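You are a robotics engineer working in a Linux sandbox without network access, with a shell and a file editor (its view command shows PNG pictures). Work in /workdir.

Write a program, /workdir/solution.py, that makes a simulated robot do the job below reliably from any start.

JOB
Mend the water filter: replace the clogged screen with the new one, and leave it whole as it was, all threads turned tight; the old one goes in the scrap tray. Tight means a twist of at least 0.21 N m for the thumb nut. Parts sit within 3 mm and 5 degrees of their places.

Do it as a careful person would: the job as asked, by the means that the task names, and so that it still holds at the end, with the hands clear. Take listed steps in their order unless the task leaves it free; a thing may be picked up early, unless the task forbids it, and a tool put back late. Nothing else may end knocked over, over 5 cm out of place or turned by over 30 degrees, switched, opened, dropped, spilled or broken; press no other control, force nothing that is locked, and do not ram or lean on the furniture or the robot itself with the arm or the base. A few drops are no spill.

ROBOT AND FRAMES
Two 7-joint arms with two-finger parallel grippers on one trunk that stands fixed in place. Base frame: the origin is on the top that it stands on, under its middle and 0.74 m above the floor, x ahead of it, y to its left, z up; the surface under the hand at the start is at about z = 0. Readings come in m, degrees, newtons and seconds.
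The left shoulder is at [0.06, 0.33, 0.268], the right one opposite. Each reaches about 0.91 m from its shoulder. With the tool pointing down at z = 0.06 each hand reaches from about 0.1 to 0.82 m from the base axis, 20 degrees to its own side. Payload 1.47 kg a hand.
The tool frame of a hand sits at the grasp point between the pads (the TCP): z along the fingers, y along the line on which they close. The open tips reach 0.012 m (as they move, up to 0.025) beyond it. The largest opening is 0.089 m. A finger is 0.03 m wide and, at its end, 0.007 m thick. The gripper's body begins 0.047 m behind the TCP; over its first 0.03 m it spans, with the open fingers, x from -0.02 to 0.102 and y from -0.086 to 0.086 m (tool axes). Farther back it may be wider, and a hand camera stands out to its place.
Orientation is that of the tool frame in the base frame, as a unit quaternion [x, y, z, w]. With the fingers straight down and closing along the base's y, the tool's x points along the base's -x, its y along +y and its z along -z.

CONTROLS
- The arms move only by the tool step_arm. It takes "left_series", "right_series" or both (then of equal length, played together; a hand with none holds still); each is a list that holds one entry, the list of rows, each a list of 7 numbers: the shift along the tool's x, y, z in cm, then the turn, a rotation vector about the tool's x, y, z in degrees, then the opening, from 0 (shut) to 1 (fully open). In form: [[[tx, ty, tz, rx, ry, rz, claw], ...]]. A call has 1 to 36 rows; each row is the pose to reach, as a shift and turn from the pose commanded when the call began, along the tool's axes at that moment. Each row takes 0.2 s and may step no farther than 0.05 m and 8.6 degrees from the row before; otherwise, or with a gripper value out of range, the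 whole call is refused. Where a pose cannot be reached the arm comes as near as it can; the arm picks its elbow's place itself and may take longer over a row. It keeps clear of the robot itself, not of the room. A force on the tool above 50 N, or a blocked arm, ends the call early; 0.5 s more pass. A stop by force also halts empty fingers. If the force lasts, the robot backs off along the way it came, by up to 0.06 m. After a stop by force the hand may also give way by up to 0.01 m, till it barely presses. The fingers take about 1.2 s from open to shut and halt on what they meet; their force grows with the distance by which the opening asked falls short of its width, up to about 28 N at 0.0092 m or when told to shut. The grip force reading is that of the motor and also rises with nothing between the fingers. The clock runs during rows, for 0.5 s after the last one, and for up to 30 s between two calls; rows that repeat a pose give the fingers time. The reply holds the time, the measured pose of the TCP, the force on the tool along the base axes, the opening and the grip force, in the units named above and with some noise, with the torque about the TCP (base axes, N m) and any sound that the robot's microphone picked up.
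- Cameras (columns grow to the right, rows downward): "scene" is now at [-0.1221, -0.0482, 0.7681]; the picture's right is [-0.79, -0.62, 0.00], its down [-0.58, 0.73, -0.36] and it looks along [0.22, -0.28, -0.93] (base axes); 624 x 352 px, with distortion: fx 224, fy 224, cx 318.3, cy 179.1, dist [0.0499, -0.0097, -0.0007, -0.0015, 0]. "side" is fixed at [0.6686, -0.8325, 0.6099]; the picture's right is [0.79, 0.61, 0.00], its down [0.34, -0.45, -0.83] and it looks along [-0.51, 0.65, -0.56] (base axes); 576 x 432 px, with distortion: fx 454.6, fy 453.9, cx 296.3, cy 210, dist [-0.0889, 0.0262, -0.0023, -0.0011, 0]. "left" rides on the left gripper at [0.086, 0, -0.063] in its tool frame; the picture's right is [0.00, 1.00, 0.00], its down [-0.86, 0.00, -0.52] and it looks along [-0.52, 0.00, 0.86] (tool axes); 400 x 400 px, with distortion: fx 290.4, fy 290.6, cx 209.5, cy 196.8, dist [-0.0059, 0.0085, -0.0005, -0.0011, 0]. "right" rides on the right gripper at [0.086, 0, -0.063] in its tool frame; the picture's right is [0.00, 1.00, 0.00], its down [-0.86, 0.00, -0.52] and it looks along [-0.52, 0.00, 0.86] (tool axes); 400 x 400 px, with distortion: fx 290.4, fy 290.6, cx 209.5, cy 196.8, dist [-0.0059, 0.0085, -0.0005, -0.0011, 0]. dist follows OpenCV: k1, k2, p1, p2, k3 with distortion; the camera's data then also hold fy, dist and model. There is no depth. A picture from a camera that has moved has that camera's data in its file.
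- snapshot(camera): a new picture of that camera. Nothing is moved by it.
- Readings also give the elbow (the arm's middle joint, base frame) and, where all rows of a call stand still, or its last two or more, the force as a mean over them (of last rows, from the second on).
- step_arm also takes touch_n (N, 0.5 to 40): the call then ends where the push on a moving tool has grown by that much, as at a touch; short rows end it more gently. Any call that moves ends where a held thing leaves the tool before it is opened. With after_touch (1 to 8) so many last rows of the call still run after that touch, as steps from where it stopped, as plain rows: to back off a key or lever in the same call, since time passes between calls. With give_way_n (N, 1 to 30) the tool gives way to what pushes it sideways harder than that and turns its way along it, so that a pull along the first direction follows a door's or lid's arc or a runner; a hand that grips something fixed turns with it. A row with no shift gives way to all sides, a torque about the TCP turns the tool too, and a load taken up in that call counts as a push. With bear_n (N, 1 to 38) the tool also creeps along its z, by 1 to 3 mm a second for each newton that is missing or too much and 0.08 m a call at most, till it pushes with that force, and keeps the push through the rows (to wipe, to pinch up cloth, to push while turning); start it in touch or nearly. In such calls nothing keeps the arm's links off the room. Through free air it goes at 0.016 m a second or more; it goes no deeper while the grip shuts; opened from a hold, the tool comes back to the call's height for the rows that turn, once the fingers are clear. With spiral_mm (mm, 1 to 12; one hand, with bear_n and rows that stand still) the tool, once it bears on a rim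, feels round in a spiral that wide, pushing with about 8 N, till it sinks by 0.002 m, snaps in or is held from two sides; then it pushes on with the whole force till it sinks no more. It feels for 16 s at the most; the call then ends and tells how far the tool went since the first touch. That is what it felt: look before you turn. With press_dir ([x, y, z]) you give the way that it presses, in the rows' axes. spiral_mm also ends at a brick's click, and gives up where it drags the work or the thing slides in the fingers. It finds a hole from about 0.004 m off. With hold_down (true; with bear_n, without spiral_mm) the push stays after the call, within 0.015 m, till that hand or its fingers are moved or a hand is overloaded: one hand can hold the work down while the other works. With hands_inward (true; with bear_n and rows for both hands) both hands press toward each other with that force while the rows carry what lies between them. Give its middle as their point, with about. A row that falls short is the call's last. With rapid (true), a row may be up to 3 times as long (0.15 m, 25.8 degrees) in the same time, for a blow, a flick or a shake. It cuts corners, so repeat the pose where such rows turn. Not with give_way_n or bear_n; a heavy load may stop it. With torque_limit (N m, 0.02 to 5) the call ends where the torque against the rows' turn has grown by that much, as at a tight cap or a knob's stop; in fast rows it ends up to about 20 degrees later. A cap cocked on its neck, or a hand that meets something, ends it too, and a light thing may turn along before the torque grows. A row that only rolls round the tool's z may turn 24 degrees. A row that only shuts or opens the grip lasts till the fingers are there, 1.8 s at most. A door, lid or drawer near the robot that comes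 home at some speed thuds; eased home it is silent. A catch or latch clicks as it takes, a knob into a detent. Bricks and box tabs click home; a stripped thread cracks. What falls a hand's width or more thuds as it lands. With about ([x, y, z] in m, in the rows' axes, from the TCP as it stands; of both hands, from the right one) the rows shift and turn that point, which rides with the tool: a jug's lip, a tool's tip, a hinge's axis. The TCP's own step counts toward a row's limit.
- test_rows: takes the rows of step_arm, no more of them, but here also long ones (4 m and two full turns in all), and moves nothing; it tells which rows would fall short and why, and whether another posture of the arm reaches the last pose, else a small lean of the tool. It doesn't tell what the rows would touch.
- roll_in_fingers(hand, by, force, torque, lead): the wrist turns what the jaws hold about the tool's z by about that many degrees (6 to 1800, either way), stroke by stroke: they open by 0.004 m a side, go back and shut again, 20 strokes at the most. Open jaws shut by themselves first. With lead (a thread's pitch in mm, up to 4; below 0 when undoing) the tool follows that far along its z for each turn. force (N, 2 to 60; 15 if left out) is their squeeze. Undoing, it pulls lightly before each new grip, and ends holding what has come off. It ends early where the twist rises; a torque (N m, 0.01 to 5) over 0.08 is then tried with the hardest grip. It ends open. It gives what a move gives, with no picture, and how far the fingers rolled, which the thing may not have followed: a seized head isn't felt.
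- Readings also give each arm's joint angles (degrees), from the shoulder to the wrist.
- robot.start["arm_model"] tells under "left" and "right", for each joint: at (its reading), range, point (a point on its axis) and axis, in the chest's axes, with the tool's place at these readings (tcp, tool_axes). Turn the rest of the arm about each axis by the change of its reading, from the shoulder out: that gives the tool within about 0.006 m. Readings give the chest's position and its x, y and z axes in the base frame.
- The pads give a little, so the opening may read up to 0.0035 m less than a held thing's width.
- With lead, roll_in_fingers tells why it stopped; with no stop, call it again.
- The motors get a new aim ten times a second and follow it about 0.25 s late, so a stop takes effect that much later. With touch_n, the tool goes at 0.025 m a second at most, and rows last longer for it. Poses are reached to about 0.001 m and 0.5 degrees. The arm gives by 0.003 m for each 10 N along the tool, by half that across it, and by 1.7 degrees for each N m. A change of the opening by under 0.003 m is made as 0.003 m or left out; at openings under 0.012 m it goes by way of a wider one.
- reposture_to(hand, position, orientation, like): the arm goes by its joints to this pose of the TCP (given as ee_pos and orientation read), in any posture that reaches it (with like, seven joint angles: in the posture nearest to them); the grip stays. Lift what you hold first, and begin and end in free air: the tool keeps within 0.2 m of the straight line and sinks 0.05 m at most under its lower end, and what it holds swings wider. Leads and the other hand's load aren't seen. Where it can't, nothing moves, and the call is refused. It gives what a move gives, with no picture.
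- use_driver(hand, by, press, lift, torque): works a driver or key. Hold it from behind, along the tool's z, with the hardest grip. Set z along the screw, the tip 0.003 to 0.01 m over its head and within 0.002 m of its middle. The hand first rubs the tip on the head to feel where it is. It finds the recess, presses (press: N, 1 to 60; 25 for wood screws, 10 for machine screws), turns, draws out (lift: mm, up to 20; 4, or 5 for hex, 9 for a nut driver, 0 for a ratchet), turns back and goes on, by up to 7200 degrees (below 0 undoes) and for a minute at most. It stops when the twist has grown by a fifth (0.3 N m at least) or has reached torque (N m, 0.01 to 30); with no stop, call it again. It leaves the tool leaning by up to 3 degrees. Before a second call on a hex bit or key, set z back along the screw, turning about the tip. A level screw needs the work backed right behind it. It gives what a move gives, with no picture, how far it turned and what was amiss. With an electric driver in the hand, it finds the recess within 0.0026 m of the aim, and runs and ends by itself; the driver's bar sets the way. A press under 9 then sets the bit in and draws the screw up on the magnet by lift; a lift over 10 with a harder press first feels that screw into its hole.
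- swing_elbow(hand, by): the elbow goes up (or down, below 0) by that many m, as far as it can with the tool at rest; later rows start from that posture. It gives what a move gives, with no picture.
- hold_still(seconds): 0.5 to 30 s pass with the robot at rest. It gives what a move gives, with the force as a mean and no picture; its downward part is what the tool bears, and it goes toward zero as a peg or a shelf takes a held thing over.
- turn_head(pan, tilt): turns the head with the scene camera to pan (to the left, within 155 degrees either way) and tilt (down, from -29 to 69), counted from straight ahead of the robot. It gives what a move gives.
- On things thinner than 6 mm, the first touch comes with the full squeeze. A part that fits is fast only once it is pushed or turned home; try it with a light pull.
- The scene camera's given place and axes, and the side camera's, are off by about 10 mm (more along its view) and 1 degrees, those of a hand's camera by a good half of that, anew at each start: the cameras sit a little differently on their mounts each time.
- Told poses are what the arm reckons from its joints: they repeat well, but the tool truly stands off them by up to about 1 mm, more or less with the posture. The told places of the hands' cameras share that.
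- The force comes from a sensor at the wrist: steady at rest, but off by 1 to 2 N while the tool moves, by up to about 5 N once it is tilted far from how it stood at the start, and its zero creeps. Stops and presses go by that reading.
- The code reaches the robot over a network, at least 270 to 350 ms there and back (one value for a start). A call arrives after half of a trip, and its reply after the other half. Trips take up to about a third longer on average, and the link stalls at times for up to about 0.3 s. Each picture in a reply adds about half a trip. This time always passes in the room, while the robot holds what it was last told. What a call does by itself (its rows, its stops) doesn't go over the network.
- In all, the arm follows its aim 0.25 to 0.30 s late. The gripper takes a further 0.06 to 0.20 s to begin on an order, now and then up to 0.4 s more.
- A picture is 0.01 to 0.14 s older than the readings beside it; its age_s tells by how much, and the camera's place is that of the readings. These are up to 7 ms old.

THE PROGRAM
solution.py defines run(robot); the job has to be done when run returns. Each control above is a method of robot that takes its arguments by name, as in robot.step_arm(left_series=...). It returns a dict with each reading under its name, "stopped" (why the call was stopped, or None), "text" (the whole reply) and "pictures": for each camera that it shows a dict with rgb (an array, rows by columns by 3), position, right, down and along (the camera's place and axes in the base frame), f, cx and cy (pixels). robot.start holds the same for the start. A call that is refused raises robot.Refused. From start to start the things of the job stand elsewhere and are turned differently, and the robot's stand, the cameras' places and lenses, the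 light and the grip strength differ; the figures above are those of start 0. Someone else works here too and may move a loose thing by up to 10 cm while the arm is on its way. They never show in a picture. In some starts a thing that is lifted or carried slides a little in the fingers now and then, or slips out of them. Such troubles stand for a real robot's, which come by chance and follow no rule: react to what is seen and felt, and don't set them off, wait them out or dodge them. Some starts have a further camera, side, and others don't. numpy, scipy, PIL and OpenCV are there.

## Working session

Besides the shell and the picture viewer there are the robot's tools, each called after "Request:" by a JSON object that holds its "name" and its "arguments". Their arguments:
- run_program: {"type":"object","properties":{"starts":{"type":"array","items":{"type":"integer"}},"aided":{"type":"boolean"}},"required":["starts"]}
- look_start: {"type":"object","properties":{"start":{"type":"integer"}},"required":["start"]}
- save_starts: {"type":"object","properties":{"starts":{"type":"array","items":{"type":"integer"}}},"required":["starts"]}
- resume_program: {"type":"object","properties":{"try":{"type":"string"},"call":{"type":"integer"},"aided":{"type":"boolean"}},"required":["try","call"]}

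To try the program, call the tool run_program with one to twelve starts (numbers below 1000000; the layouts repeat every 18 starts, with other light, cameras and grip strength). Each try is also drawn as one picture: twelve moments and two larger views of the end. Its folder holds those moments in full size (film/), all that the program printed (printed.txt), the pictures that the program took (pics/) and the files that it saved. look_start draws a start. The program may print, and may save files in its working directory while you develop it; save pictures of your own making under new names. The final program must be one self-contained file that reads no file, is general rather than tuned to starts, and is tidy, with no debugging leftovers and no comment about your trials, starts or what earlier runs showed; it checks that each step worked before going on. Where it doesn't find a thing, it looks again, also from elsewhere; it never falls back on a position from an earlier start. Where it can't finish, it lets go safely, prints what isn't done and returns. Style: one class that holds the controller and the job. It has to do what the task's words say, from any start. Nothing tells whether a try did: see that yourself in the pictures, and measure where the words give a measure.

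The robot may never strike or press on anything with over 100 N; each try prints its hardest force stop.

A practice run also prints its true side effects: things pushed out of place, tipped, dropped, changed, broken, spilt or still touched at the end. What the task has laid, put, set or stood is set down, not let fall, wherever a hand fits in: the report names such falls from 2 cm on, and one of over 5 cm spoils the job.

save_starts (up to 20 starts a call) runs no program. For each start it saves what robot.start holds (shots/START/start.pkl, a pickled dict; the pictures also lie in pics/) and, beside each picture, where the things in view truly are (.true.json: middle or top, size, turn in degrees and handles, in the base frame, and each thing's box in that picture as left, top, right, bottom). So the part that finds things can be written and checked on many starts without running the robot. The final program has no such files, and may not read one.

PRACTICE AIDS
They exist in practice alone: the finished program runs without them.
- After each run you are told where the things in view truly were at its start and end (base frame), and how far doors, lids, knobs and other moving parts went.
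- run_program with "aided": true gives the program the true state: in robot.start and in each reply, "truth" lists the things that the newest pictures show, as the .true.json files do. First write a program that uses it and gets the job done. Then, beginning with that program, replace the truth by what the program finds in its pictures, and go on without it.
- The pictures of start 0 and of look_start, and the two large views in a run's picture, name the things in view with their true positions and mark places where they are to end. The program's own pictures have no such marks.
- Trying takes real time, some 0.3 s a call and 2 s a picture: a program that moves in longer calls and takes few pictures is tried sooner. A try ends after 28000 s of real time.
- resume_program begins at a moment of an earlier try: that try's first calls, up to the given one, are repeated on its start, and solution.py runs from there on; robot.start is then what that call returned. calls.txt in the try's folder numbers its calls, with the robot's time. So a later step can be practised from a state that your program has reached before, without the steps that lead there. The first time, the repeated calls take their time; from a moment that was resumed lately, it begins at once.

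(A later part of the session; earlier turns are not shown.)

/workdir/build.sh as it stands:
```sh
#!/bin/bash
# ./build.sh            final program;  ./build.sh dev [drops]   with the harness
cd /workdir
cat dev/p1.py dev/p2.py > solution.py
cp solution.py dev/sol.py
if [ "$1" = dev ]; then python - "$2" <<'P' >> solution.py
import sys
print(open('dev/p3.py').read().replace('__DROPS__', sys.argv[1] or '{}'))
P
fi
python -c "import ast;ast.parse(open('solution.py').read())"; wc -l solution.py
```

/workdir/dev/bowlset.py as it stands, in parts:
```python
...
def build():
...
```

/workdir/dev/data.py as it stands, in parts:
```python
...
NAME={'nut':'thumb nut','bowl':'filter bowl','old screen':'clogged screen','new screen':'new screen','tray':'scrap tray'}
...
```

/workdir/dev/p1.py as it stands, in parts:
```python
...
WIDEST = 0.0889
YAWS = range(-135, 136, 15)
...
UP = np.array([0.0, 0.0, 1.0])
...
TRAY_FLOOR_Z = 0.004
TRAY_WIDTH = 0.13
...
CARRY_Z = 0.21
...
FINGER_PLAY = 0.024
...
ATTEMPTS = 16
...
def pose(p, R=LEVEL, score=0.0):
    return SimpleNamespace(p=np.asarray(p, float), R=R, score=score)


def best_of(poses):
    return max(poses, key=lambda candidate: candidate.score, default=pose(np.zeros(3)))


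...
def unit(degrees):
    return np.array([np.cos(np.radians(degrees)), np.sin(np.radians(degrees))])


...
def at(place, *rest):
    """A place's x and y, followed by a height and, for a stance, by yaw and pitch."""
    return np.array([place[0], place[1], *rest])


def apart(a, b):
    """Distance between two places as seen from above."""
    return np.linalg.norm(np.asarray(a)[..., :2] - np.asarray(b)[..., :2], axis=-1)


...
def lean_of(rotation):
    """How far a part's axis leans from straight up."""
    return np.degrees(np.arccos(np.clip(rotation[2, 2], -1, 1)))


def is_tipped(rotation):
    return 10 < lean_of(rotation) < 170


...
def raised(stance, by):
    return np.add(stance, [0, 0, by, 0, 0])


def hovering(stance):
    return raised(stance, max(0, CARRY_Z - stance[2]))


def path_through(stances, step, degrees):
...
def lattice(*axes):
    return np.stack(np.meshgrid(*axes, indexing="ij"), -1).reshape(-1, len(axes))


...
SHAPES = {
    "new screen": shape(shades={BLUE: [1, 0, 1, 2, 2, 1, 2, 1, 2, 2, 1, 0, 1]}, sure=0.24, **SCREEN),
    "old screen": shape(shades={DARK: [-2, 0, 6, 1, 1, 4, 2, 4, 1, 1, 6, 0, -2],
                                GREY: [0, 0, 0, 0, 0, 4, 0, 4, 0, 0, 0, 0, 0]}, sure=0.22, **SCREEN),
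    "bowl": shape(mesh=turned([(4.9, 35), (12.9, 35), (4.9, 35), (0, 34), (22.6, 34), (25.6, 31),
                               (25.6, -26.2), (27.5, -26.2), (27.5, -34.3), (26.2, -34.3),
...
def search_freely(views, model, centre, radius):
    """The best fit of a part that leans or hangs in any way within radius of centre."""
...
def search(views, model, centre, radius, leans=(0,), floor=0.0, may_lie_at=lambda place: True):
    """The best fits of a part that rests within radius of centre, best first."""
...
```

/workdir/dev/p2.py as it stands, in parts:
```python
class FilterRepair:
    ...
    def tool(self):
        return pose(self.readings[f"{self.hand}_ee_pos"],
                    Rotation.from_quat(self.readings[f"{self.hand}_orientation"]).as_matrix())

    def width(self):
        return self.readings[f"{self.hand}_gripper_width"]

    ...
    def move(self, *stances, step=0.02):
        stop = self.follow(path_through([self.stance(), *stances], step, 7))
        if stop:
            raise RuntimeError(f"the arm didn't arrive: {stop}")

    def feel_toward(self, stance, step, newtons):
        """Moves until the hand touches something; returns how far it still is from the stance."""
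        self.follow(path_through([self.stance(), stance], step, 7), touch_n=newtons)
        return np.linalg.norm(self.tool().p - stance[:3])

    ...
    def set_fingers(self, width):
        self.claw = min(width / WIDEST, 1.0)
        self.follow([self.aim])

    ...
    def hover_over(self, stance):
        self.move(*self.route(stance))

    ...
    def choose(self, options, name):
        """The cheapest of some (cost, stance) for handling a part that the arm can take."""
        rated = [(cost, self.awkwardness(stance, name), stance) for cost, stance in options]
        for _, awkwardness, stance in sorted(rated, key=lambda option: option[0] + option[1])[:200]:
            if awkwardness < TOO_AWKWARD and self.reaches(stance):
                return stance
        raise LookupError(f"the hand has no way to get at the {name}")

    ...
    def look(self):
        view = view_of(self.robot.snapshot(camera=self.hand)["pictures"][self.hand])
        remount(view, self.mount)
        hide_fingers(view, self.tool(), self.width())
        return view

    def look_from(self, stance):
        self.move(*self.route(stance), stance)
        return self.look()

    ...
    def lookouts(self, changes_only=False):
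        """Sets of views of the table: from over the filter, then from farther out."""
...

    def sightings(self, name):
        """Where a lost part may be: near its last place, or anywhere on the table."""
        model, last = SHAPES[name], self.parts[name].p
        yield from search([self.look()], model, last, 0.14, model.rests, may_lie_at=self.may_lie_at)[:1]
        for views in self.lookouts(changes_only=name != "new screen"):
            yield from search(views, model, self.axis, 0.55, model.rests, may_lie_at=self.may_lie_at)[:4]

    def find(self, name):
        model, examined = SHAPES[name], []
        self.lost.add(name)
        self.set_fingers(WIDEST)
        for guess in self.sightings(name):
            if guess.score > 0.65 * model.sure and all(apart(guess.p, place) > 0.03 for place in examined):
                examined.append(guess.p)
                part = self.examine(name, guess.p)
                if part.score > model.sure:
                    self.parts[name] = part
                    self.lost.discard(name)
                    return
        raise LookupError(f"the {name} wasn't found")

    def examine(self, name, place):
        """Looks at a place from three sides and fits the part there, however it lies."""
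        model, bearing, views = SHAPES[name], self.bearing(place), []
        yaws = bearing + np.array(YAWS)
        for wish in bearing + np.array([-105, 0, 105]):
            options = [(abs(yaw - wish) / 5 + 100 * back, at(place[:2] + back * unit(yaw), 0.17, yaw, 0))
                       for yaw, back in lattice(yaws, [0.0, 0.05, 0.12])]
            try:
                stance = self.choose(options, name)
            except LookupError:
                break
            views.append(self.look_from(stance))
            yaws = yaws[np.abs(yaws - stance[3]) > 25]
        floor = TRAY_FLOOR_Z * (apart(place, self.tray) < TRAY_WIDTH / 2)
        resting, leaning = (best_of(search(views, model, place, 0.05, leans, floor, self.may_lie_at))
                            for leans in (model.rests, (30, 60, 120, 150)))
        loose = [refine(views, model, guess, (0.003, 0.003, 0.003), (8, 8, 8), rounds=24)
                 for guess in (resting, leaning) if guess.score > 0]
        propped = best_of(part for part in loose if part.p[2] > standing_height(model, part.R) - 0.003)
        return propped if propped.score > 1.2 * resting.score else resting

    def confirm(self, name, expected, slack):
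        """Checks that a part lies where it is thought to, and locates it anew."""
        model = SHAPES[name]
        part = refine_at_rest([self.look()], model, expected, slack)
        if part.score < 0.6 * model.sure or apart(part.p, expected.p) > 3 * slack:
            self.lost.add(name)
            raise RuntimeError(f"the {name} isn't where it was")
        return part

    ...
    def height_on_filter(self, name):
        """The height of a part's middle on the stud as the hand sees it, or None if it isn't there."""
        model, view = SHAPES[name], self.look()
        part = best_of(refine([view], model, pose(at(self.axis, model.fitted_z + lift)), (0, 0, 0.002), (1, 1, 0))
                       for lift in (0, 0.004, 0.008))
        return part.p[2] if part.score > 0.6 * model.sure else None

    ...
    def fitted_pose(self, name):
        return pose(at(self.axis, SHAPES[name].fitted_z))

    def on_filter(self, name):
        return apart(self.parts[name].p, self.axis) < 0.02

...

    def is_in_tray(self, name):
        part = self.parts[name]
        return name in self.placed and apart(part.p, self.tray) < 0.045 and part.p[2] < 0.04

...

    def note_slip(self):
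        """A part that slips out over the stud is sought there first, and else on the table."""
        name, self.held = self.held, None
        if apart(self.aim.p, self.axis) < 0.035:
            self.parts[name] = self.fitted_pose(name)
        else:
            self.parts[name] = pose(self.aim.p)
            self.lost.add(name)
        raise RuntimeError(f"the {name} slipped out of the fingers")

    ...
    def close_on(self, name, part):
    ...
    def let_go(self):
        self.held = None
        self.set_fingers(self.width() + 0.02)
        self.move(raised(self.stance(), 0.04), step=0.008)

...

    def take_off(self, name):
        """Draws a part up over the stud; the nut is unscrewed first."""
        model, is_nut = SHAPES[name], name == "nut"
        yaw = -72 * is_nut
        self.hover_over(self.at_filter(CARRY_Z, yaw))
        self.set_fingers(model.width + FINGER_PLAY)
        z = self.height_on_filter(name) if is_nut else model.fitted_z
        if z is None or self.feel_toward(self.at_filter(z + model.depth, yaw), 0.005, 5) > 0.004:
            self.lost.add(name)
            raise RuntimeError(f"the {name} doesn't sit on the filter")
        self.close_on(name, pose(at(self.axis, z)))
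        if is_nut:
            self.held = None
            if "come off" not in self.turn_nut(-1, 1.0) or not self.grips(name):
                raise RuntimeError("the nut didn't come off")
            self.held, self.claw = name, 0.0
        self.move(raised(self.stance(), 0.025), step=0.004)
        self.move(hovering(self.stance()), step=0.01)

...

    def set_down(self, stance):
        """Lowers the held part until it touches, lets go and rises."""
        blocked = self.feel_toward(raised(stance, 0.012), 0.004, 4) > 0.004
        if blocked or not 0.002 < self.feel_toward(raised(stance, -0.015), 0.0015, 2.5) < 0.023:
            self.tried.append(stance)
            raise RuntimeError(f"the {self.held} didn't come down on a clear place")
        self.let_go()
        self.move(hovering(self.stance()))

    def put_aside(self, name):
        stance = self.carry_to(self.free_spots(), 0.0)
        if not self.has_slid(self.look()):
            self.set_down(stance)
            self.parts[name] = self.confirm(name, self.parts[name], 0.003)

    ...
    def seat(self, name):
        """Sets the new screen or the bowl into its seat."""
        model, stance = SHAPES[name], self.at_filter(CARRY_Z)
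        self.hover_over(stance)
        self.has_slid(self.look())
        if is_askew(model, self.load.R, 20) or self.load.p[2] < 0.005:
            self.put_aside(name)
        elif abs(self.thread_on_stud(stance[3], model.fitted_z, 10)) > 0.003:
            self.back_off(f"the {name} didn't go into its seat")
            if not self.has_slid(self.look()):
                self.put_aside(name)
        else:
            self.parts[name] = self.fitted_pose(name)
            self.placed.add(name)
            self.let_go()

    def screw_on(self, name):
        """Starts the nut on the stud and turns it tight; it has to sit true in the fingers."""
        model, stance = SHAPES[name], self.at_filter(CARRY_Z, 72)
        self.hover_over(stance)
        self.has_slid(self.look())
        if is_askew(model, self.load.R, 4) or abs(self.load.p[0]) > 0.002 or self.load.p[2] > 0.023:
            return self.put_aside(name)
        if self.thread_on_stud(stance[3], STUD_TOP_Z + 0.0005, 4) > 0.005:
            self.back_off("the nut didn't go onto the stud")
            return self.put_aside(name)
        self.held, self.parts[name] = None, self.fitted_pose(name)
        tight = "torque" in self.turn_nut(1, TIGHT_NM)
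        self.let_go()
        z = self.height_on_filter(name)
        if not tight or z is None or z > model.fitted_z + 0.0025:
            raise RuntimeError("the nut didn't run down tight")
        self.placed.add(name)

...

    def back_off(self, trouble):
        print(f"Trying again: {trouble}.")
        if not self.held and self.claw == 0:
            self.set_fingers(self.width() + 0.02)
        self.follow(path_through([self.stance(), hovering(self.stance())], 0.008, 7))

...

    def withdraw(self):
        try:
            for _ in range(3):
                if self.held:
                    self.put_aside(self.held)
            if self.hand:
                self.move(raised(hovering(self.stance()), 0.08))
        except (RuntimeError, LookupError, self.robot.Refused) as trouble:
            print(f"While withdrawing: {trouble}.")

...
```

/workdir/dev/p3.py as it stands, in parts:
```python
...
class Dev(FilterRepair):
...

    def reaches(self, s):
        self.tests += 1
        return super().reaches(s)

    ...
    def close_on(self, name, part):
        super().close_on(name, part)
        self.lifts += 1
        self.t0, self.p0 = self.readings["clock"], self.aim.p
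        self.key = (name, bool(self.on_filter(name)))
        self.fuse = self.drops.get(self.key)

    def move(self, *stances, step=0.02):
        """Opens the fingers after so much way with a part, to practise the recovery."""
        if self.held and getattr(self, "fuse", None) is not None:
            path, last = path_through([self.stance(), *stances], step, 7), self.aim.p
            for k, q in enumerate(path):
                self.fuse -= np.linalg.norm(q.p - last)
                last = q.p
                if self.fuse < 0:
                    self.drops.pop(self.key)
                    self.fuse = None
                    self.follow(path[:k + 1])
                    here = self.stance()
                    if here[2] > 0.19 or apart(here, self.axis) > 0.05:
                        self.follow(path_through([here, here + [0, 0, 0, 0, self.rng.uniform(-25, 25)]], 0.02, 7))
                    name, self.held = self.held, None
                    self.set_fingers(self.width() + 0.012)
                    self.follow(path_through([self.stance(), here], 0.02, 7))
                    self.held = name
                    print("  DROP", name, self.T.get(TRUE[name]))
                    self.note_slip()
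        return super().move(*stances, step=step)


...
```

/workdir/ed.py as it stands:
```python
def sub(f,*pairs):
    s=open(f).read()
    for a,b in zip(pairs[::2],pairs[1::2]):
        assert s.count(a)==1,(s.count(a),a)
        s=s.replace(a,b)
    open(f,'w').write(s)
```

View /tmp/m.png

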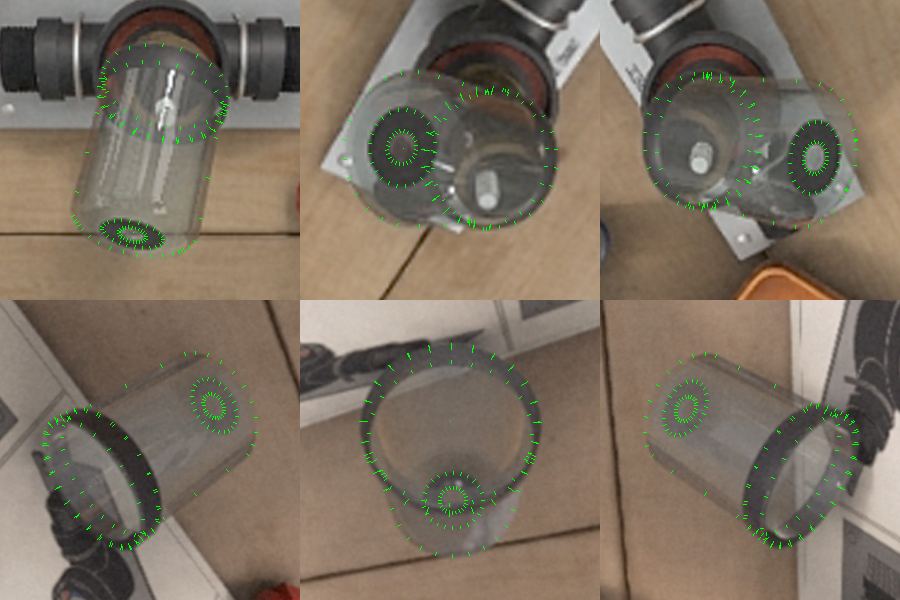

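```bash
cd /workdir && cat ed.py && cat > /tmp/e.py <<'E'
from ed import sub
s=open('dev/p2.py').read()
def swap(s,a,b,new):
    i=s.index(a); j=s.index(b,i); return s[:i]+new+s[j:]
s=swap(s,'    def sightings(','    def confirm(','''    def sightings(self, name):
        """Where a lost part may be: caught on the filter, near its last place, or anywhere."""
        model, last, view = SHAPES[name], self.parts[name].p, self.look()
        if apart(last, self.axis) < 0.1:
            yield pose(at(self.axis, model.fitted_z + 0.02), score=1.0)
        yield from search([view], model, last, 0.14, model.rests, may_lie_at=self.may_lie_at)[:1]
        for views in self.lookouts(changes_only=name != "new screen"):
            yield from search(views, model, self.axis, 0.55, model.rests, may_lie_at=self.may_lie_at)[:4]

    def find(self, name):
        model, examined = SHAPES[name], []
        self.lost.add(name)
        self.set_fingers(WIDEST)
        for guess in self.sightings(name):
            if guess.score > 0.65 * model.sure and all(apart(guess.p, place) > 0.03 for place in examined):
                examined.append(guess.p)
                part = self.examine(name, guess.p)
                if part.score > model.sure:
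                    self.parts[name] = part
                    self.lost.discard(name)
                    return
        raise LookupError(f"the {name} wasn't found")

    def look_around(self, name, place):
        """Views of a place from three sides, as far as the arm gets there."""
        bearing = self.bearing(place)
        yaws = bearing + np.array(YAWS)
        for wish in bearing + np.array([-105, 0, 105]):
            options = [(abs(yaw - wish) / 5 + 100 * back, at(place[:2] + back * unit(yaw), place[2] + 0.15, yaw, 0))
                       for yaw, back in lattice(yaws, [0.02, 0.06, 0.12])]
            try:
                stance = self.choose(options, name)
            except LookupError:
                return
            yield self.look_from(stance)
            yaws = yaws[np.abs(yaws - stance[3]) > 25]

    def examine(self, name, place):
        """Fits a part at a place, whether it lies flat, leans on something or hangs."""
        model, views = SHAPES[name], list(self.look_around(name, place))
        floor = TRAY_FLOOR_Z * (apart(place, self.tray) < TRAY_WIDTH / 2)
        resting = best_of(search(views, model, place, 0.05, model.rests, floor, self.may_lie_at))
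        propped = search_freely(views, model, place, 0.04) if len(views) == 3 else resting
        return propped if propped.score > 1.2 * resting.score else resting

''')
s=swap(s,'    def on_filter(','    def is_in_tray(','''    def is_on_stud(self, name):
        part = self.parts[name]
        return apart(part.p, self.axis) < 0.012 and not is_tipped(part.R)

    def is_aside(self, name):
        return apart(self.parts[name].p, self.axis) > 0.05

''')
s=swap(s,'    def note_slip(','    # ----','''    def note_slip(self):
        name, self.held = self.held, None
        self.parts[name] = pose(self.aim.p)
        self.lost.add(name)
        raise RuntimeError(f"the {name} slipped out of the fingers")

''')
s=swap(s,'    def take_off(','        if is_nut:\n','''    def take_off(self, name):
        """Draws a part up over the stud; the nut is unscrewed first."""
        model, part, is_nut = SHAPES[name], self.parts[name], name == "nut"
        yaw = self.bearing(self.axis) - 72 * is_nut
        self.hover_over(at(part.p, CARRY_Z, yaw, 0))
        self.set_fingers(model.width + FINGER_PLAY)
        z = self.height_on_filter(name) if is_nut else part.p[2]
        if z is None or self.feel_toward(at(part.p, z + model.depth, yaw, 0), 0.005, 5) > 0.004:
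            self.lost.add(name)
            raise RuntimeError(f"the {name} doesn't sit on the filter")
        self.close_on(name, pose(at(part.p, z), part.R))
''')
s=swap(s,'    def set_down(','    def put_aside(','''    def set_down(self, stance):
        """Lowers the held part until it touches, lets go and rises."""
        if self.feel_toward(raised(stance, 0.012), 0.004, 4) < 0.004:
            self.feel_toward(raised(stance, -0.03), 0.0015, 2.5)
        if not -0.028 < self.tool().p[2] - stance[2] < 0.008:
            self.tried.append(stance)
            raise RuntimeError(f"the {self.held} didn't come down on a clear place")
        self.let_go()
        self.back_off()

''')
s=swap(s,'    def back_off(','    def withdraw(','''    def back_off(self):
        """Frees the fingers if they have shut on nothing known, and rises straight up."""
        if not self.held and self.claw == 0:
            self.set_fingers(self.width() + 0.02)
        if self.aim.p[2] < CARRY_Z - 0.005:
            self.move(hovering(self.stance()), step=0.012)

    def bring(self, name, deliver, is_done):
        """Finds, takes and delivers a part, as often as it needs to be where it belongs."""
        for _ in range(ATTEMPTS):
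            try:
                self.back_off()
                if name in self.lost:
                    self.find(name)
                if not self.held:
                    if is_done(name):
                        return
                    (self.take_off if self.is_on_stud(name) else self.pick_up)(name)
                deliver(name)
            except RuntimeError as trouble:
                print(f"Trying again: {trouble}.")
        raise LookupError("too many attempts failed")

''')
s=s.replace('''            self.back_off(f"the {name} didn't go into its seat")
''','''            print(f"Trying again: the {name} didn't go into its seat.")
            self.back_off()
''').replace('''            self.back_off("the nut didn't go onto the stud")
''','''            print("Trying again: the nut didn't go onto the stud.")
            self.back_off()
''')
open('dev/p2.py','w').write(s)
s=open('dev/p3.py').read()
s=s.replace('bool(self.on_filter(name))','not self.is_aside(name)')
s=s.replace('''    def reaches(self, s):''','''    def bring(self, name, *a):
        super().bring(name, *a)
        if self.drops.get("probe"):
            list(self.look_around(name, at(self.axis, 0.1)))

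    def reaches(self, s):''')
open('dev/p3.py','w').write(s)
E
PYTHONPATH=. python /tmp/e.py && grep -n "on_filter" dev/p2.py; ./build.sh dev '{"probe":1}'
```

```text
def sub(f,*pairs):
    s=open(f).read()
    for a,b in zip(pairs[::2],pairs[1::2]):
        assert s.count(a)==1,(s.count(a),a)
        s=s.replace(a,b)
    open(f,'w').write(s)
352:    def height_on_filter(self, name):
430:        z = self.height_on_filter(name) if is_nut else part.p[2]
550:        z = self.height_on_filter(name)
1391 solution.py
```

Request:
{"name": "run_program", "arguments": {"starts": [3006,3007,3011,3012,3013,3015], "aided": true}}

```text
start 3006: the program ran to its end; ended at 844 s after 196 calls; force stops 0; side effects: none; picture: runs/022_start3006/film.png
truly, at the start (base frame, m): new screen middle [0.248, -0.092, 0.031], turned -126.0 degrees; filter bowl middle [0.24, -0.233, 0.083], turned -45.0 degrees; thumb nut middle [0.24, -0.233, 0.128], turned -45.0 degrees; clogged screen middle [0.24, -0.233, 0.079], turned -45.0 degrees; scrap tray top [0.441, -0.352, 0.004], turned -61.0 degrees; leaflet middle [0.364, 0.064, 0.133], turned -35.0 degrees; scrap tray middle [0.441, -0.352, 0.015], turned -61.0 degrees
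truly, at the end (base frame, m): new screen middle [0.241, -0.233, 0.079], turned -150.0 degrees; filter bowl middle [0.241, -0.233, 0.083], turned -46.0 degrees; thumb nut middle [0.24, -0.233, 0.128], turned 84.0 degrees; clogged screen middle [0.446, -0.352, 0.035], turned -78.0 degrees; scrap tray top [0.441, -0.352, 0.004], turned -61.0 degrees; leaflet middle [0.364, 0.064, 0.133], turned -35.0 degrees; scrap tray middle [0.441, -0.352, 0.015], turned -61.0 degrees

start 3007: the program ran to its end; ended at 956 s after 225 calls; force stops 0; side effects: none; picture: runs/022_start3007/film.png
truly, at the start (base frame, m): new screen middle [0.082, 0.121, 0.031], turned -163.0 degrees; filter bowl middle [0.205, 0.165, 0.083], turned -90.0 degrees; thumb nut middle [0.205, 0.165, 0.128], turned -90.0 degrees; clogged screen middle [0.205, 0.165, 0.079], turned -90.0 degrees; scrap tray top [0.177, -0.018, 0.004], turned -82.0 degrees; leaflet middle [0.486, 0.127, 0.133], turned -79.0 degrees; scrap tray middle [0.177, -0.018, 0.015], turned -82.0 degrees
truly, at the end (base frame, m): new screen middle [0.204, 0.165, 0.079], turned 127.0 degrees; filter bowl middle [0.206, 0.164, 0.083], turned -30.0 degrees; thumb nut middle [0.205, 0.165, 0.128], turned -108.0 degrees; clogged screen middle [0.179, -0.027, 0.035], turned -113.0 degrees; scrap tray top [0.177, -0.018, 0.004], turned -82.0 degrees; leaflet middle [0.486, 0.127, 0.133], turned -79.0 degrees; scrap tray middle [0.177, -0.018, 0.015], turned -82.0 degrees

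start 3011: the program ran to its end; ended at 851 s after 193 calls; force stops 0; side effects: none; picture: runs/022_start3011/film.png
truly, at the start (base frame, m): new screen middle [0.403, 0.366, 0.031], turned -159.0 degrees; filter bowl middle [0.262, 0.184, 0.083], turned -135.0 degrees; thumb nut middle [0.262, 0.184, 0.128], turned -135.0 degrees; clogged screen middle [0.262, 0.184, 0.079], turned -135.0 degrees; scrap tray top [0.068, 0.133, 0.004], turned -142.0 degrees; leaflet middle [0.504, 0.105, 0.133], turned -151.0 degrees
truly, at the end (base frame, m): new screen middle [0.261, 0.183, 0.079], turned 159.0 degrees; filter bowl middle [0.262, 0.183, 0.083], turned -135.0 degrees; thumb nut middle [0.262, 0.184, 0.128], turned -175.0 degrees; clogged screen middle [0.065, 0.131, 0.035], turned -83.0 degrees; scrap tray top [0.068, 0.133, 0.004], turned -142.0 degrees; leaflet middle [0.504, 0.105, 0.133], turned -151.0 degrees; scrap tray middle [0.068, 0.133, 0.015], turned -142.0 degrees

start 3012: the program ran to its end; ended at 854 s after 195 calls; force stops 0; side effects: none; picture: runs/022_start3012/film.png
truly, at the start (base frame, m): new screen middle [0.364, 0.168, 0.031], turned -67.0 degrees; filter bowl middle [0.205, 0.065, 0.083], turned -90.0 degrees; thumb nut middle [0.205, 0.065, 0.128], turned -90.0 degrees; clogged screen middle [0.205, 0.065, 0.079], turned -90.0 degrees; scrap tray top [0.254, -0.144, 0.004], turned -69.0 degrees; leaflet middle [0.51, -0.035, 0.133], turned -90.0 degrees; scrap tray middle [0.254, -0.144, 0.015], turned -69.0 degrees
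truly, at the end (base frame, m): new screen middle [0.205, 0.064, 0.079], turned -101.0 degrees; filter bowl middle [0.206, 0.066, 0.083], turned -91.0 degrees; thumb nut middle [0.205, 0.065, 0.128], turned -131.0 degrees; clogged screen middle [0.256, -0.148, 0.035], turned -97.0 degrees; scrap tray top [0.254, -0.144, 0.004], turned -69.0 degrees; leaflet middle [0.51, -0.035, 0.133], turned -90.0 degrees; scrap tray middle [0.254, -0.144, 0.015], turned -69.0 degrees

start 3013: the program ran to its end; ended at 849 s after 195 calls; force stops 0; side effects: none; picture: runs/022_start3013/film.png
truly, at the start (base frame, m): new screen middle [0.101, -0.056, 0.031], turned 43.0 degrees; filter bowl middle [0.24, -0.233, 0.083], turned -45.0 degrees; thumb nut middle [0.24, -0.233, 0.128], turned -45.0 degrees; clogged screen middle [0.24, -0.233, 0.079], turned -45.0 degrees; scrap tray top [0.299, -0.415, 0.004], turned -4.0 degrees; leaflet middle [0.333, 0.043, 0.133], turned -29.0 degrees; scrap tray middle [0.299, -0.415, 0.015], turned -4.0 degrees
truly, at the end (base frame, m): new screen middle [0.241, -0.233, 0.079], turned 79.0 degrees; filter bowl middle [0.241, -0.233, 0.083], turned -47.0 degrees; thumb nut middle [0.24, -0.233, 0.128], turned -104.0 degrees; clogged screen middle [0.302, -0.418, 0.035], turned -94.0 degrees; scrap tray top [0.299, -0.415, 0.004], turned -4.0 degrees; leaflet middle [0.333, 0.043, 0.133], turned -29.0 degrees; scrap tray middle [0.299, -0.415, 0.015], turned -4.0 degrees

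start 3015: the program ran to its end; ended at 913 s after 213 calls; force stops 0; side effects: none; picture: runs/022_start3015/film.png
truly, at the start (base frame, m): new screen middle [0.11, -0.077, 0.031], turned -124.0 degrees; filter bowl middle [0.24, -0.163, 0.083], turned -45.0 degrees; thumb nut middle [0.24, -0.163, 0.128], turned -45.0 degrees; clogged screen middle [0.24, -0.163, 0.079], turned -45.0 degrees; scrap tray top [0.39, -0.346, 0.004], turned -16.0 degrees; leaflet middle [0.485, -0.053, 0.133], turned -34.0 degrees; scrap tray middle [0.39, -0.346, 0.015], turned -16.0 degrees
truly, at the end (base frame, m): new screen middle [0.241, -0.163, 0.079], turned -69.0 degrees; filter bowl middle [0.24, -0.162, 0.083], turned -41.0 degrees; thumb nut middle [0.24, -0.163, 0.128], turned -85.0 degrees; clogged screen middle [0.391, -0.348, 0.035], turned -91.0 degrees; scrap tray top [0.39, -0.346, 0.004], turned -16.0 degrees; leaflet middle [0.485, -0.053, 0.133], turned -34.0 degrees; scrap tray middle [0.39, -0.346, 0.015], turned -16.0 degrees
```

```bash
cd /workdir && grep -H "SLIP\|Trying\|examine" runs/022_*/printed.txt | sed 's/runs.022_start//; s/.printed.txt//' | cut -c1-200; nproc; cat > /tmp/a.py <<'E'
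import os; os.environ['OMP_NUM_THREADS']='1'; os.environ['OPENBLAS_NUM_THREADS']='1'
import sys; sys.path.insert(0,'dev')
from data import *
from multiprocessing import Pool
cv2.setNumThreads(1)
np.set_printoptions(precision=1,suppress=True)
def job(r):
    vs=views(r,'look_around'); out=[r]
    for k in range(0,len(vs),3):
        v=vs[k:k+3]; ax=v[0].d['axis']
        if apart(v[1].tool.p,ax)>0.03: continue
        line=os.path.basename(v[0].f)[:3]
        for name,m in SHAPES.items():
            t=v[-1].d['T'].get(NAME[name],{'centre':[*ax,0.079]})['centre']
            g=search_freely(v,m,at(ax,m.fitted_z+0.02),0.04)
            on=apart(t,ax)<0.03
            line+=f" | {name[:3]} {'ON ' if on else '-- '}{g.score:.2f} "+(f"e{1000*np.linalg.norm(g.p-t):4.1f}" if on else f"z{1000*g.p[2]:4.0f}")+f" l{lean_of(g.R):3.0f}"
        out.append(line)
    return '\n'.join(out)
with Pool(6) as p: print('\n'.join(p.map(job,sorted(glob.glob('runs/022_*')))))
E
time python /tmp/a.py
```

```text
3007:  SLIP bowl ('bowl', False) after 1.8 s at [304.5 221.9 114.3 -38.6   0. ] from [305. 222.  55.] stopped in row 6 (left hand): the held thing left the tool; the commanded pose is now the measured
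3007:Trying again: the bowl slipped out of the fingers.
3007:  examine 41 bowl at [304.9 220.8  34.3] lean 0 az 0 score 0.32 | err [-1.1 -1.2 -0.7] tilt 0
3015:Trying again: the bowl isn't where it was.
3015:  examine 37 bowl at [ 440.4 -220.5   34.3] lean 0 az 0 score 0.37 | err [-0.6  0.5 -0.7] tilt 0
2
runs/022_start3006
012 | new -- 0.10 z 119 l 80 | old ON 0.14 e43.0 l112 | bow ON 0.17 e 0.8 l  0 | nut -- 0.12 z 188 l 71
017 | new -- 0.08 z  79 l 99 | old ON 0.22 e 2.6 l176 | bow -- 0.14 z  67 l109 | nut -- 0.12 z 189 l 70
023 | new -- 0.12 z  60 l 45 | old -- 0.18 z  49 l113 | bow -- 0.13 z  50 l 43 | nut -- 0.14 z 190 l108
030 | new ON 0.35 e 1.2 l  0 | old -- 0.19 z 108 l106 | bow -- 0.15 z  71 l103 | nut -- 0.23 z 112 l175
037 | new ON 0.23 e 1.4 l180 | old -- 0.17 z 110 l109 | bow ON 0.17 e 0.3 l  0 | nut -- 0.12 z 109 l174
045 | new ON 0.14 e 0.7 l  1 | old -- 0.14 z  60 l111 | bow ON 0.13 e61.6 l130 | nut ON 0.70 e 0.6 l  1
runs/022_start3007
012 | new -- 0.14 z  64 l 71 | old ON 0.14 e43.9 l 83 | bow ON 0.16 e38.6 l 85 | nut -- 0.11 z 176 l 58
019 | new -- 0.14 z  68 l 71 | old ON 0.19 e 3.5 l174 | bow -- 0.16 z  68 l 85 | nut -- 0.10 z 165 l 91
025 | new -- 0.17 z  57 l100 | old -- 0.16 z  60 l157 | bow -- 0.16 z  67 l 85 | nut -- 0.16 z 149 l 61
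032 | new ON 0.32 e 1.4 l  0 | old -- 0.19 z 107 l 67 | bow -- 0.18 z 105 l 86 | nut -- 0.25 z 111 l156
046 | new ON 0.21 e 1.2 l  1 | old -- 0.16 z 107 l 68 | bow ON 0.17 e36.3 l 85 | nut -- 0.15 z 102 l129
054 | new ON 0.14 e31.8 l 96 | old -- 0.16 z 114 l106 | bow ON 0.15 e32.6 l 85 | nut ON 0.61 e 1.6 l  3
runs/022_start3011
011 | new -- 0.11 z  75 l 85 | old ON 0.14 e25.1 l108 | bow ON 0.12 e15.2 l 47 | nut -- 0.10 z 141 l 85
016 | new -- 0.08 z 106 l 94 | old ON 0.22 e 2.2 l  4 | bow -- 0.13 z  65 l 55 | nut -- 0.14 z 180 l 65
022 | new -- 0.12 z  58 l 51 | old -- 0.16 z  46 l 74 | bow -- 0.17 z 100 l118 | nut -- 0.11 z 126 l 89
029 | new ON 0.33 e 1.5 l180 | old -- 0.18 z 109 l107 | bow -- 0.14 z 103 l 23 | nut -- 0.24 z 113 l169
036 | new ON 0.22 e 1.8 l  0 | old -- 0.14 z 104 l 93 | bow ON 0.13 e27.5 l 93 | nut -- 0.15 z 113 l177
044 | new ON 0.13 e 1.0 l  1 | old -- 0.16 z  55 l111 | bow ON 0.11 e34.6 l 57 | nut ON 0.67 e 0.6 l  4
runs/022_start3012
011 | new -- 0.11 z  99 l150 | old ON 0.16 e39.6 l102 | bow ON 0.17 e 0.4 l  0 | nut -- 0.09 z 172 l 92
016 | new -- 0.10 z  70 l 94 | old ON 0.23 e 2.1 l177 | bow -- 0.15 z  53 l106 | nut -- 0.11 z 172 l 93
022 | new -- 0.13 z  54 l 77 | old -- 0.16 z  72 l101 | bow -- 0.17 z  62 l 59 | nut -- 0.12 z 140 l 81
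029 | new ON 0.35 e 1.0 l  0 | old -- 0.21 z  60 l  1 | bow -- 0.15 z  56 l102 | nut -- 0.23 z 112 l160
036 | new ON 0.23 e 1.3 l180 | old -- 0.16 z 111 l120 | bow ON 0.15 e19.2 l 88 | nut -- 0.14 z 110 l126
044 | new ON 0.13 e 1.0 l  0 | old -- 0.14 z  83 l 79 | bow ON 0.14 e66.0 l125 | nut ON 0.68 e 0.7 l  1
runs/022_start3013
011 | new -- 0.10 z 122 l 96 | old ON 0.14 e28.4 l120 | bow ON 0.17 e 2.5 l  4 | nut -- 0.11 z 174 l 52
016 | new -- 0.10 z  60 l107 | old ON 0.17 e 4.7 l173 | bow -- 0.15 z 135 l123 | nut -- 0.12 z 182 l 55
022 | new -- 0.10 z  60 l 72 | old -- 0.19 z  49 l112 | bow -- 0.14 z  65 l 91 | nut -- 0.13 z 180 l 53
029 | new ON 0.35 e 1.0 l  0 | old -- 0.21 z 108 l 77 | bow -- 0.14 z 105 l 69 | nut -- 0.21 z 113 l172
036 | new ON 0.23 e 1.8 l180 | old -- 0.16 z 110 l 71 | bow ON 0.13 e11.4 l 84 | nut -- 0.12 z 100 l 57
044 | new ON 0.14 e 0.7 l  0 | old -- 0.12 z  74 l105 | bow ON 0.12 e44.2 l 75 | nut ON 0.70 e 0.7 l  1
runs/022_start3015
011 | new -- 0.11 z  66 l 73 | old ON 0.14 e27.1 l110 | bow ON 0.16 e 2.8 l  4 | nut -- 0.11 z 135 l115
016 | new -- 0.11 z  49 l 84 | old ON 0.22 e 2.6 l176 | bow -- 0.15 z  59 l105 | nut -- 0.11 z 175 l 55
022 | new -- 0.12 z  51 l 83 | old -- 0.17 z  49 l112 | bow -- 0.11 z  99 l 93 | nut -- 0.11 z 152 l 95
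029 | new ON 0.34 e 1.2 l  0 | old -- 0.19 z 109 l 74 | bow -- 0.13 z 103 l 23 | nut -- 0.23 z 112 l174
042 | new ON 0.23 e 1.2 l  0 | old -- 0.16 z 110 l103 | bow ON 0.16 e17.6 l105 | nut -- 0.13 z 111 l172
050 | new ON 0.13 e 1.2 l179 | old -- 0.15 z 133 l104 | bow ON 0.11 e15.6 l 99 | nut ON 0.68 e 0.6 l  1
real	7m28.831s
user	14m36.491s
sys	0m1.824s
```

```bash
cd /workdir && cat > /tmp/e.py <<'E'
from ed import sub
s=open('dev/p2.py').read()
def swap(s,a,b,new):
    i=s.index(a); j=s.index(b,i); return s[:i]+new+s[j:]
s=swap(s,'    def sightings(','    def look_around(','''    def sightings(self, name):
        """Where a lost part may lie: near its last place, or anywhere on the table."""
        model, last = SHAPES[name], self.parts[name].p
        yield from search([self.look()], model, last, 0.14, model.rests, may_lie_at=self.may_lie_at)[:1]
        for views in self.lookouts(changes_only=name != "new screen"):
            yield from search(views, model, self.axis, 0.55, model.rests, may_lie_at=self.may_lie_at)[:4]

    def find(self, name):
        """Finds a lost part; one that was last known above the filter is sought there first."""
        last = self.parts[name].p
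        above_filter = apart(last, self.axis) < 0.1 and last[2] > SHAPES[name].fitted_z + 0.005
        self.lost.add(name)
        self.set_fingers(WIDEST)
        self.parts[name] = self.find_on_filter(name) if above_filter else self.find_on_table(name)
        self.lost.discard(name)

    def find_on_filter(self, name):
        """A part that has caught on the stud is seen; for one back in its seat the fingers feel."""
        seated = self.fitted_pose(name)
        caught = self.examine(name, seated.p + 0.02 * UP)
        return caught if caught.score > SHAPES[name].sure else seated

    def find_on_table(self, name):
        model, examined = SHAPES[name], []
        for guess in self.sightings(name):
            if guess.score > 0.65 * model.sure and all(apart(guess.p, place) > 0.03 for place in examined):
                examined.append(guess.p)
                part = self.examine(name, guess.p)
                if part.score > model.sure:
                    return part
        raise LookupError(f"the {name} wasn't found")

''')
open('dev/p2.py','w').write(s)
E
PYTHONPATH=. python /tmp/e.py
cat > drops2.sh <<'E'
#!/bin/bash
# drops over the stud
./build.sh dev 'lambda rng: {("nut", True): rng.uniform(0.01,0.06), ("bowl", True): rng.uniform(0.07,0.125), ("old screen", True): rng.uniform(0.06,0.12)}'
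E
chmod +x drops2.sh
python - <<'E'
from ed import sub
sub('dev/p3.py','''path, last = path_through([self.stance(), *stances], step, 7), self.aim.p''','''path, last = path_through([self.stance(), *stances], min(step, 0.006), 7), self.aim.p''',
'''if here[2] > 0.19 or apart(here, self.axis) > 0.05:''','''if apart(here, self.axis) > 0.05:''')
E
./drops2.sh
```

```text
1400 solution.py
```

Request:
{"name": "run_program", "arguments": {"starts": [8,4,1,17,3,12], "aided": true}}

```text
start 8: the program ran to its end; ended at 1368 s after 354 calls; force stops 0; side effects: none; picture: runs/023_start8/film.png
truly, at the start (base frame, m): new screen middle [0.087, 0.029, 0.031], turned 9.0 degrees; filter bowl middle [0.205, 0.065, 0.083], turned -90.0 degrees; thumb nut middle [0.205, 0.065, 0.128], turned -90.0 degrees; clogged screen middle [0.205, 0.065, 0.079], turned -90.0 degrees; scrap tray top [0.153, -0.113, 0.004], turned -65.0 degrees; leaflet middle [0.522, -0.048, 0.133], turned -109.0 degrees; scrap tray middle [0.153, -0.113, 0.015], turned -65.0 degrees
truly, at the end (base frame, m): new screen middle [0.205, 0.065, 0.079], turned -75.0 degrees; filter bowl middle [0.206, 0.065, 0.083], turned -89.0 degrees; thumb nut middle [0.205, 0.065, 0.128], turned -13.0 degrees; clogged screen middle [0.154, -0.11, 0.035], turned -109.0 degrees; scrap tray top [0.153, -0.113, 0.004], turned -65.0 degrees; scrap tray middle [0.153, -0.113, 0.015], turned -65.0 degrees; leaflet middle [0.522, -0.048, 0.133], turned -109.0 degrees

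start 4: the program ran to its end; ended at 924 s after 203 calls; force stops 0; side effects: none; picture: runs/023_start4/film.png
truly, at the start (base frame, m): new screen middle [0.091, -0.066, 0.031], turned -67.0 degrees; filter bowl middle [0.24, -0.163, 0.083], turned -45.0 degrees; thumb nut middle [0.24, -0.163, 0.128], turned -45.0 degrees; clogged screen middle [0.24, -0.163, 0.079], turned -45.0 degrees; scrap tray top [0.443, -0.311, 0.004], turned -32.0 degrees; leaflet middle [0.462, 0.018, 0.133], turned -38.0 degrees; scrap tray middle [0.443, -0.311, 0.015], turned -32.0 degrees
truly, at the end (base frame, m): new screen middle [0.241, -0.162, 0.079], turned -2.0 degrees; filter bowl middle [0.241, -0.162, 0.083], turned -54.0 degrees; thumb nut middle [0.24, -0.163, 0.128], turned 173.0 degrees; clogged screen middle [0.447, -0.312, 0.035], turned -82.0 degrees; scrap tray top [0.443, -0.311, 0.004], turned -32.0 degrees; leaflet middle [0.462, 0.018, 0.133], turned -38.0 degrees; scrap tray middle [0.443, -0.311, 0.015], turned -32.0 degrees

start 1: the program ran to its end; ended at 936 s after 206 calls; force stops 0; side effects: none; picture: runs/023_start1/film.png
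truly, at the start (base frame, m): new screen middle [0.082, 0.121, 0.031], turned -163.0 degrees; filter bowl middle [0.205, 0.165, 0.083], turned -90.0 degrees; thumb nut middle [0.205, 0.165, 0.128], turned -90.0 degrees; clogged screen middle [0.205, 0.165, 0.079], turned -90.0 degrees; scrap tray top [0.177, -0.018, 0.004], turned -82.0 degrees; leaflet middle [0.486, 0.127, 0.133], turned -79.0 degrees; scrap tray middle [0.177, -0.018, 0.015], turned -82.0 degrees
truly, at the end (base frame, m): new screen middle [0.205, 0.164, 0.079], turned 127.0 degrees; filter bowl middle [0.206, 0.164, 0.083], turned -93.0 degrees; thumb nut middle [0.205, 0.165, 0.128], turned 118.0 degrees; clogged screen middle [0.176, -0.021, 0.035], turned -123.0 degrees; scrap tray top [0.177, -0.018, 0.004], turned -82.0 degrees; scrap tray middle [0.177, -0.018, 0.015], turned -82.0 degrees; leaflet middle [0.486, 0.127, 0.133], turned -79.0 degrees

start 17: the program ran to its end; ended at 938 s after 199 calls; force stops 0; side effects: none; picture: runs/023_start17/film.png
truly, at the start (base frame, m): new screen middle [0.064, 0.089, 0.031], turned -166.0 degrees; filter bowl middle [0.205, 0.065, 0.083], turned -90.0 degrees; thumb nut middle [0.205, 0.065, 0.128], turned -90.0 degrees; clogged screen middle [0.205, 0.065, 0.079], turned -90.0 degrees; scrap tray top [0.146, -0.096, 0.004], turned -113.0 degrees; leaflet middle [0.526, 0.147, 0.133], turned -82.0 degrees
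truly, at the end (base frame, m): new screen middle [0.206, 0.065, 0.079], turned 87.0 degrees; filter bowl middle [0.205, 0.064, 0.083], turned -166.0 degrees; thumb nut middle [0.205, 0.065, 0.128], turned 12.0 degrees; clogged screen middle [0.146, -0.093, 0.035], turned -110.0 degrees; scrap tray top [0.146, -0.096, 0.004], turned -113.0 degrees; scrap tray middle [0.146, -0.096, 0.015], turned -113.0 degrees; leaflet middle [0.526, 0.147, 0.133], turned -82.0 degrees

start 3: the program ran to its end; ended at 919 s after 216 calls; force stops 0; side effects: none; picture: runs/023_start3/film.png
truly, at the start (base frame, m): new screen middle [0.181, 0.216, 0.031], turned 137.0 degrees; filter bowl middle [0.205, 0.065, 0.083], turned -90.0 degrees; thumb nut middle [0.205, 0.065, 0.128], turned -90.0 degrees; clogged screen middle [0.205, 0.065, 0.079], turned -90.0 degrees; scrap tray top [0.233, -0.144, 0.004], turned -55.0 degrees; leaflet middle [0.54, 0.099, 0.133], turned -79.0 degrees
truly, at the end (base frame, m): new screen middle [0.205, 0.064, 0.079], turned 104.0 degrees; filter bowl middle [0.206, 0.064, 0.083], turned -91.0 degrees; thumb nut middle [0.205, 0.065, 0.128], turned 78.0 degrees; clogged screen middle [0.233, -0.148, 0.035], turned -99.0 degrees; scrap tray top [0.233, -0.144, 0.004], turned -55.0 degrees; scrap tray middle [0.233, -0.144, 0.015], turned -55.0 degrees; leaflet middle [0.54, 0.099, 0.133], turned -79.0 degrees

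start 12: the program ran to its end; ended at 1049 s after 248 calls; force stops 0; side effects: none; picture: runs/023_start12/film.png
truly, at the start (base frame, m): new screen middle [0.35, -0.129, 0.031], turned 33.0 degrees; filter bowl middle [0.24, -0.163, 0.083], turned -45.0 degrees; thumb nut middle [0.24, -0.163, 0.128], turned -45.0 degrees; clogged screen middle [0.24, -0.163, 0.079], turned -45.0 degrees; scrap tray top [0.301, -0.323, 0.004], turned -67.0 degrees; leaflet middle [0.485, 0.045, 0.133], turned -53.0 degrees; scrap tray middle [0.301, -0.323, 0.015], turned -67.0 degrees
truly, at the end (base frame, m): new screen middle [0.241, -0.162, 0.079], turned 40.0 degrees; filter bowl middle [0.241, -0.162, 0.083], turned -42.0 degrees; thumb nut middle [0.24, -0.163, 0.128], turned -43.0 degrees; clogged screen middle [0.302, -0.325, 0.035], turned -81.0 degrees; scrap tray top [0.301, -0.323, 0.004], turned -67.0 degrees; scrap tray middle [0.301, -0.323, 0.015], turned -67.0 degrees; leaflet middle [0.485, 0.045, 0.133], turned -53.0 degrees
```

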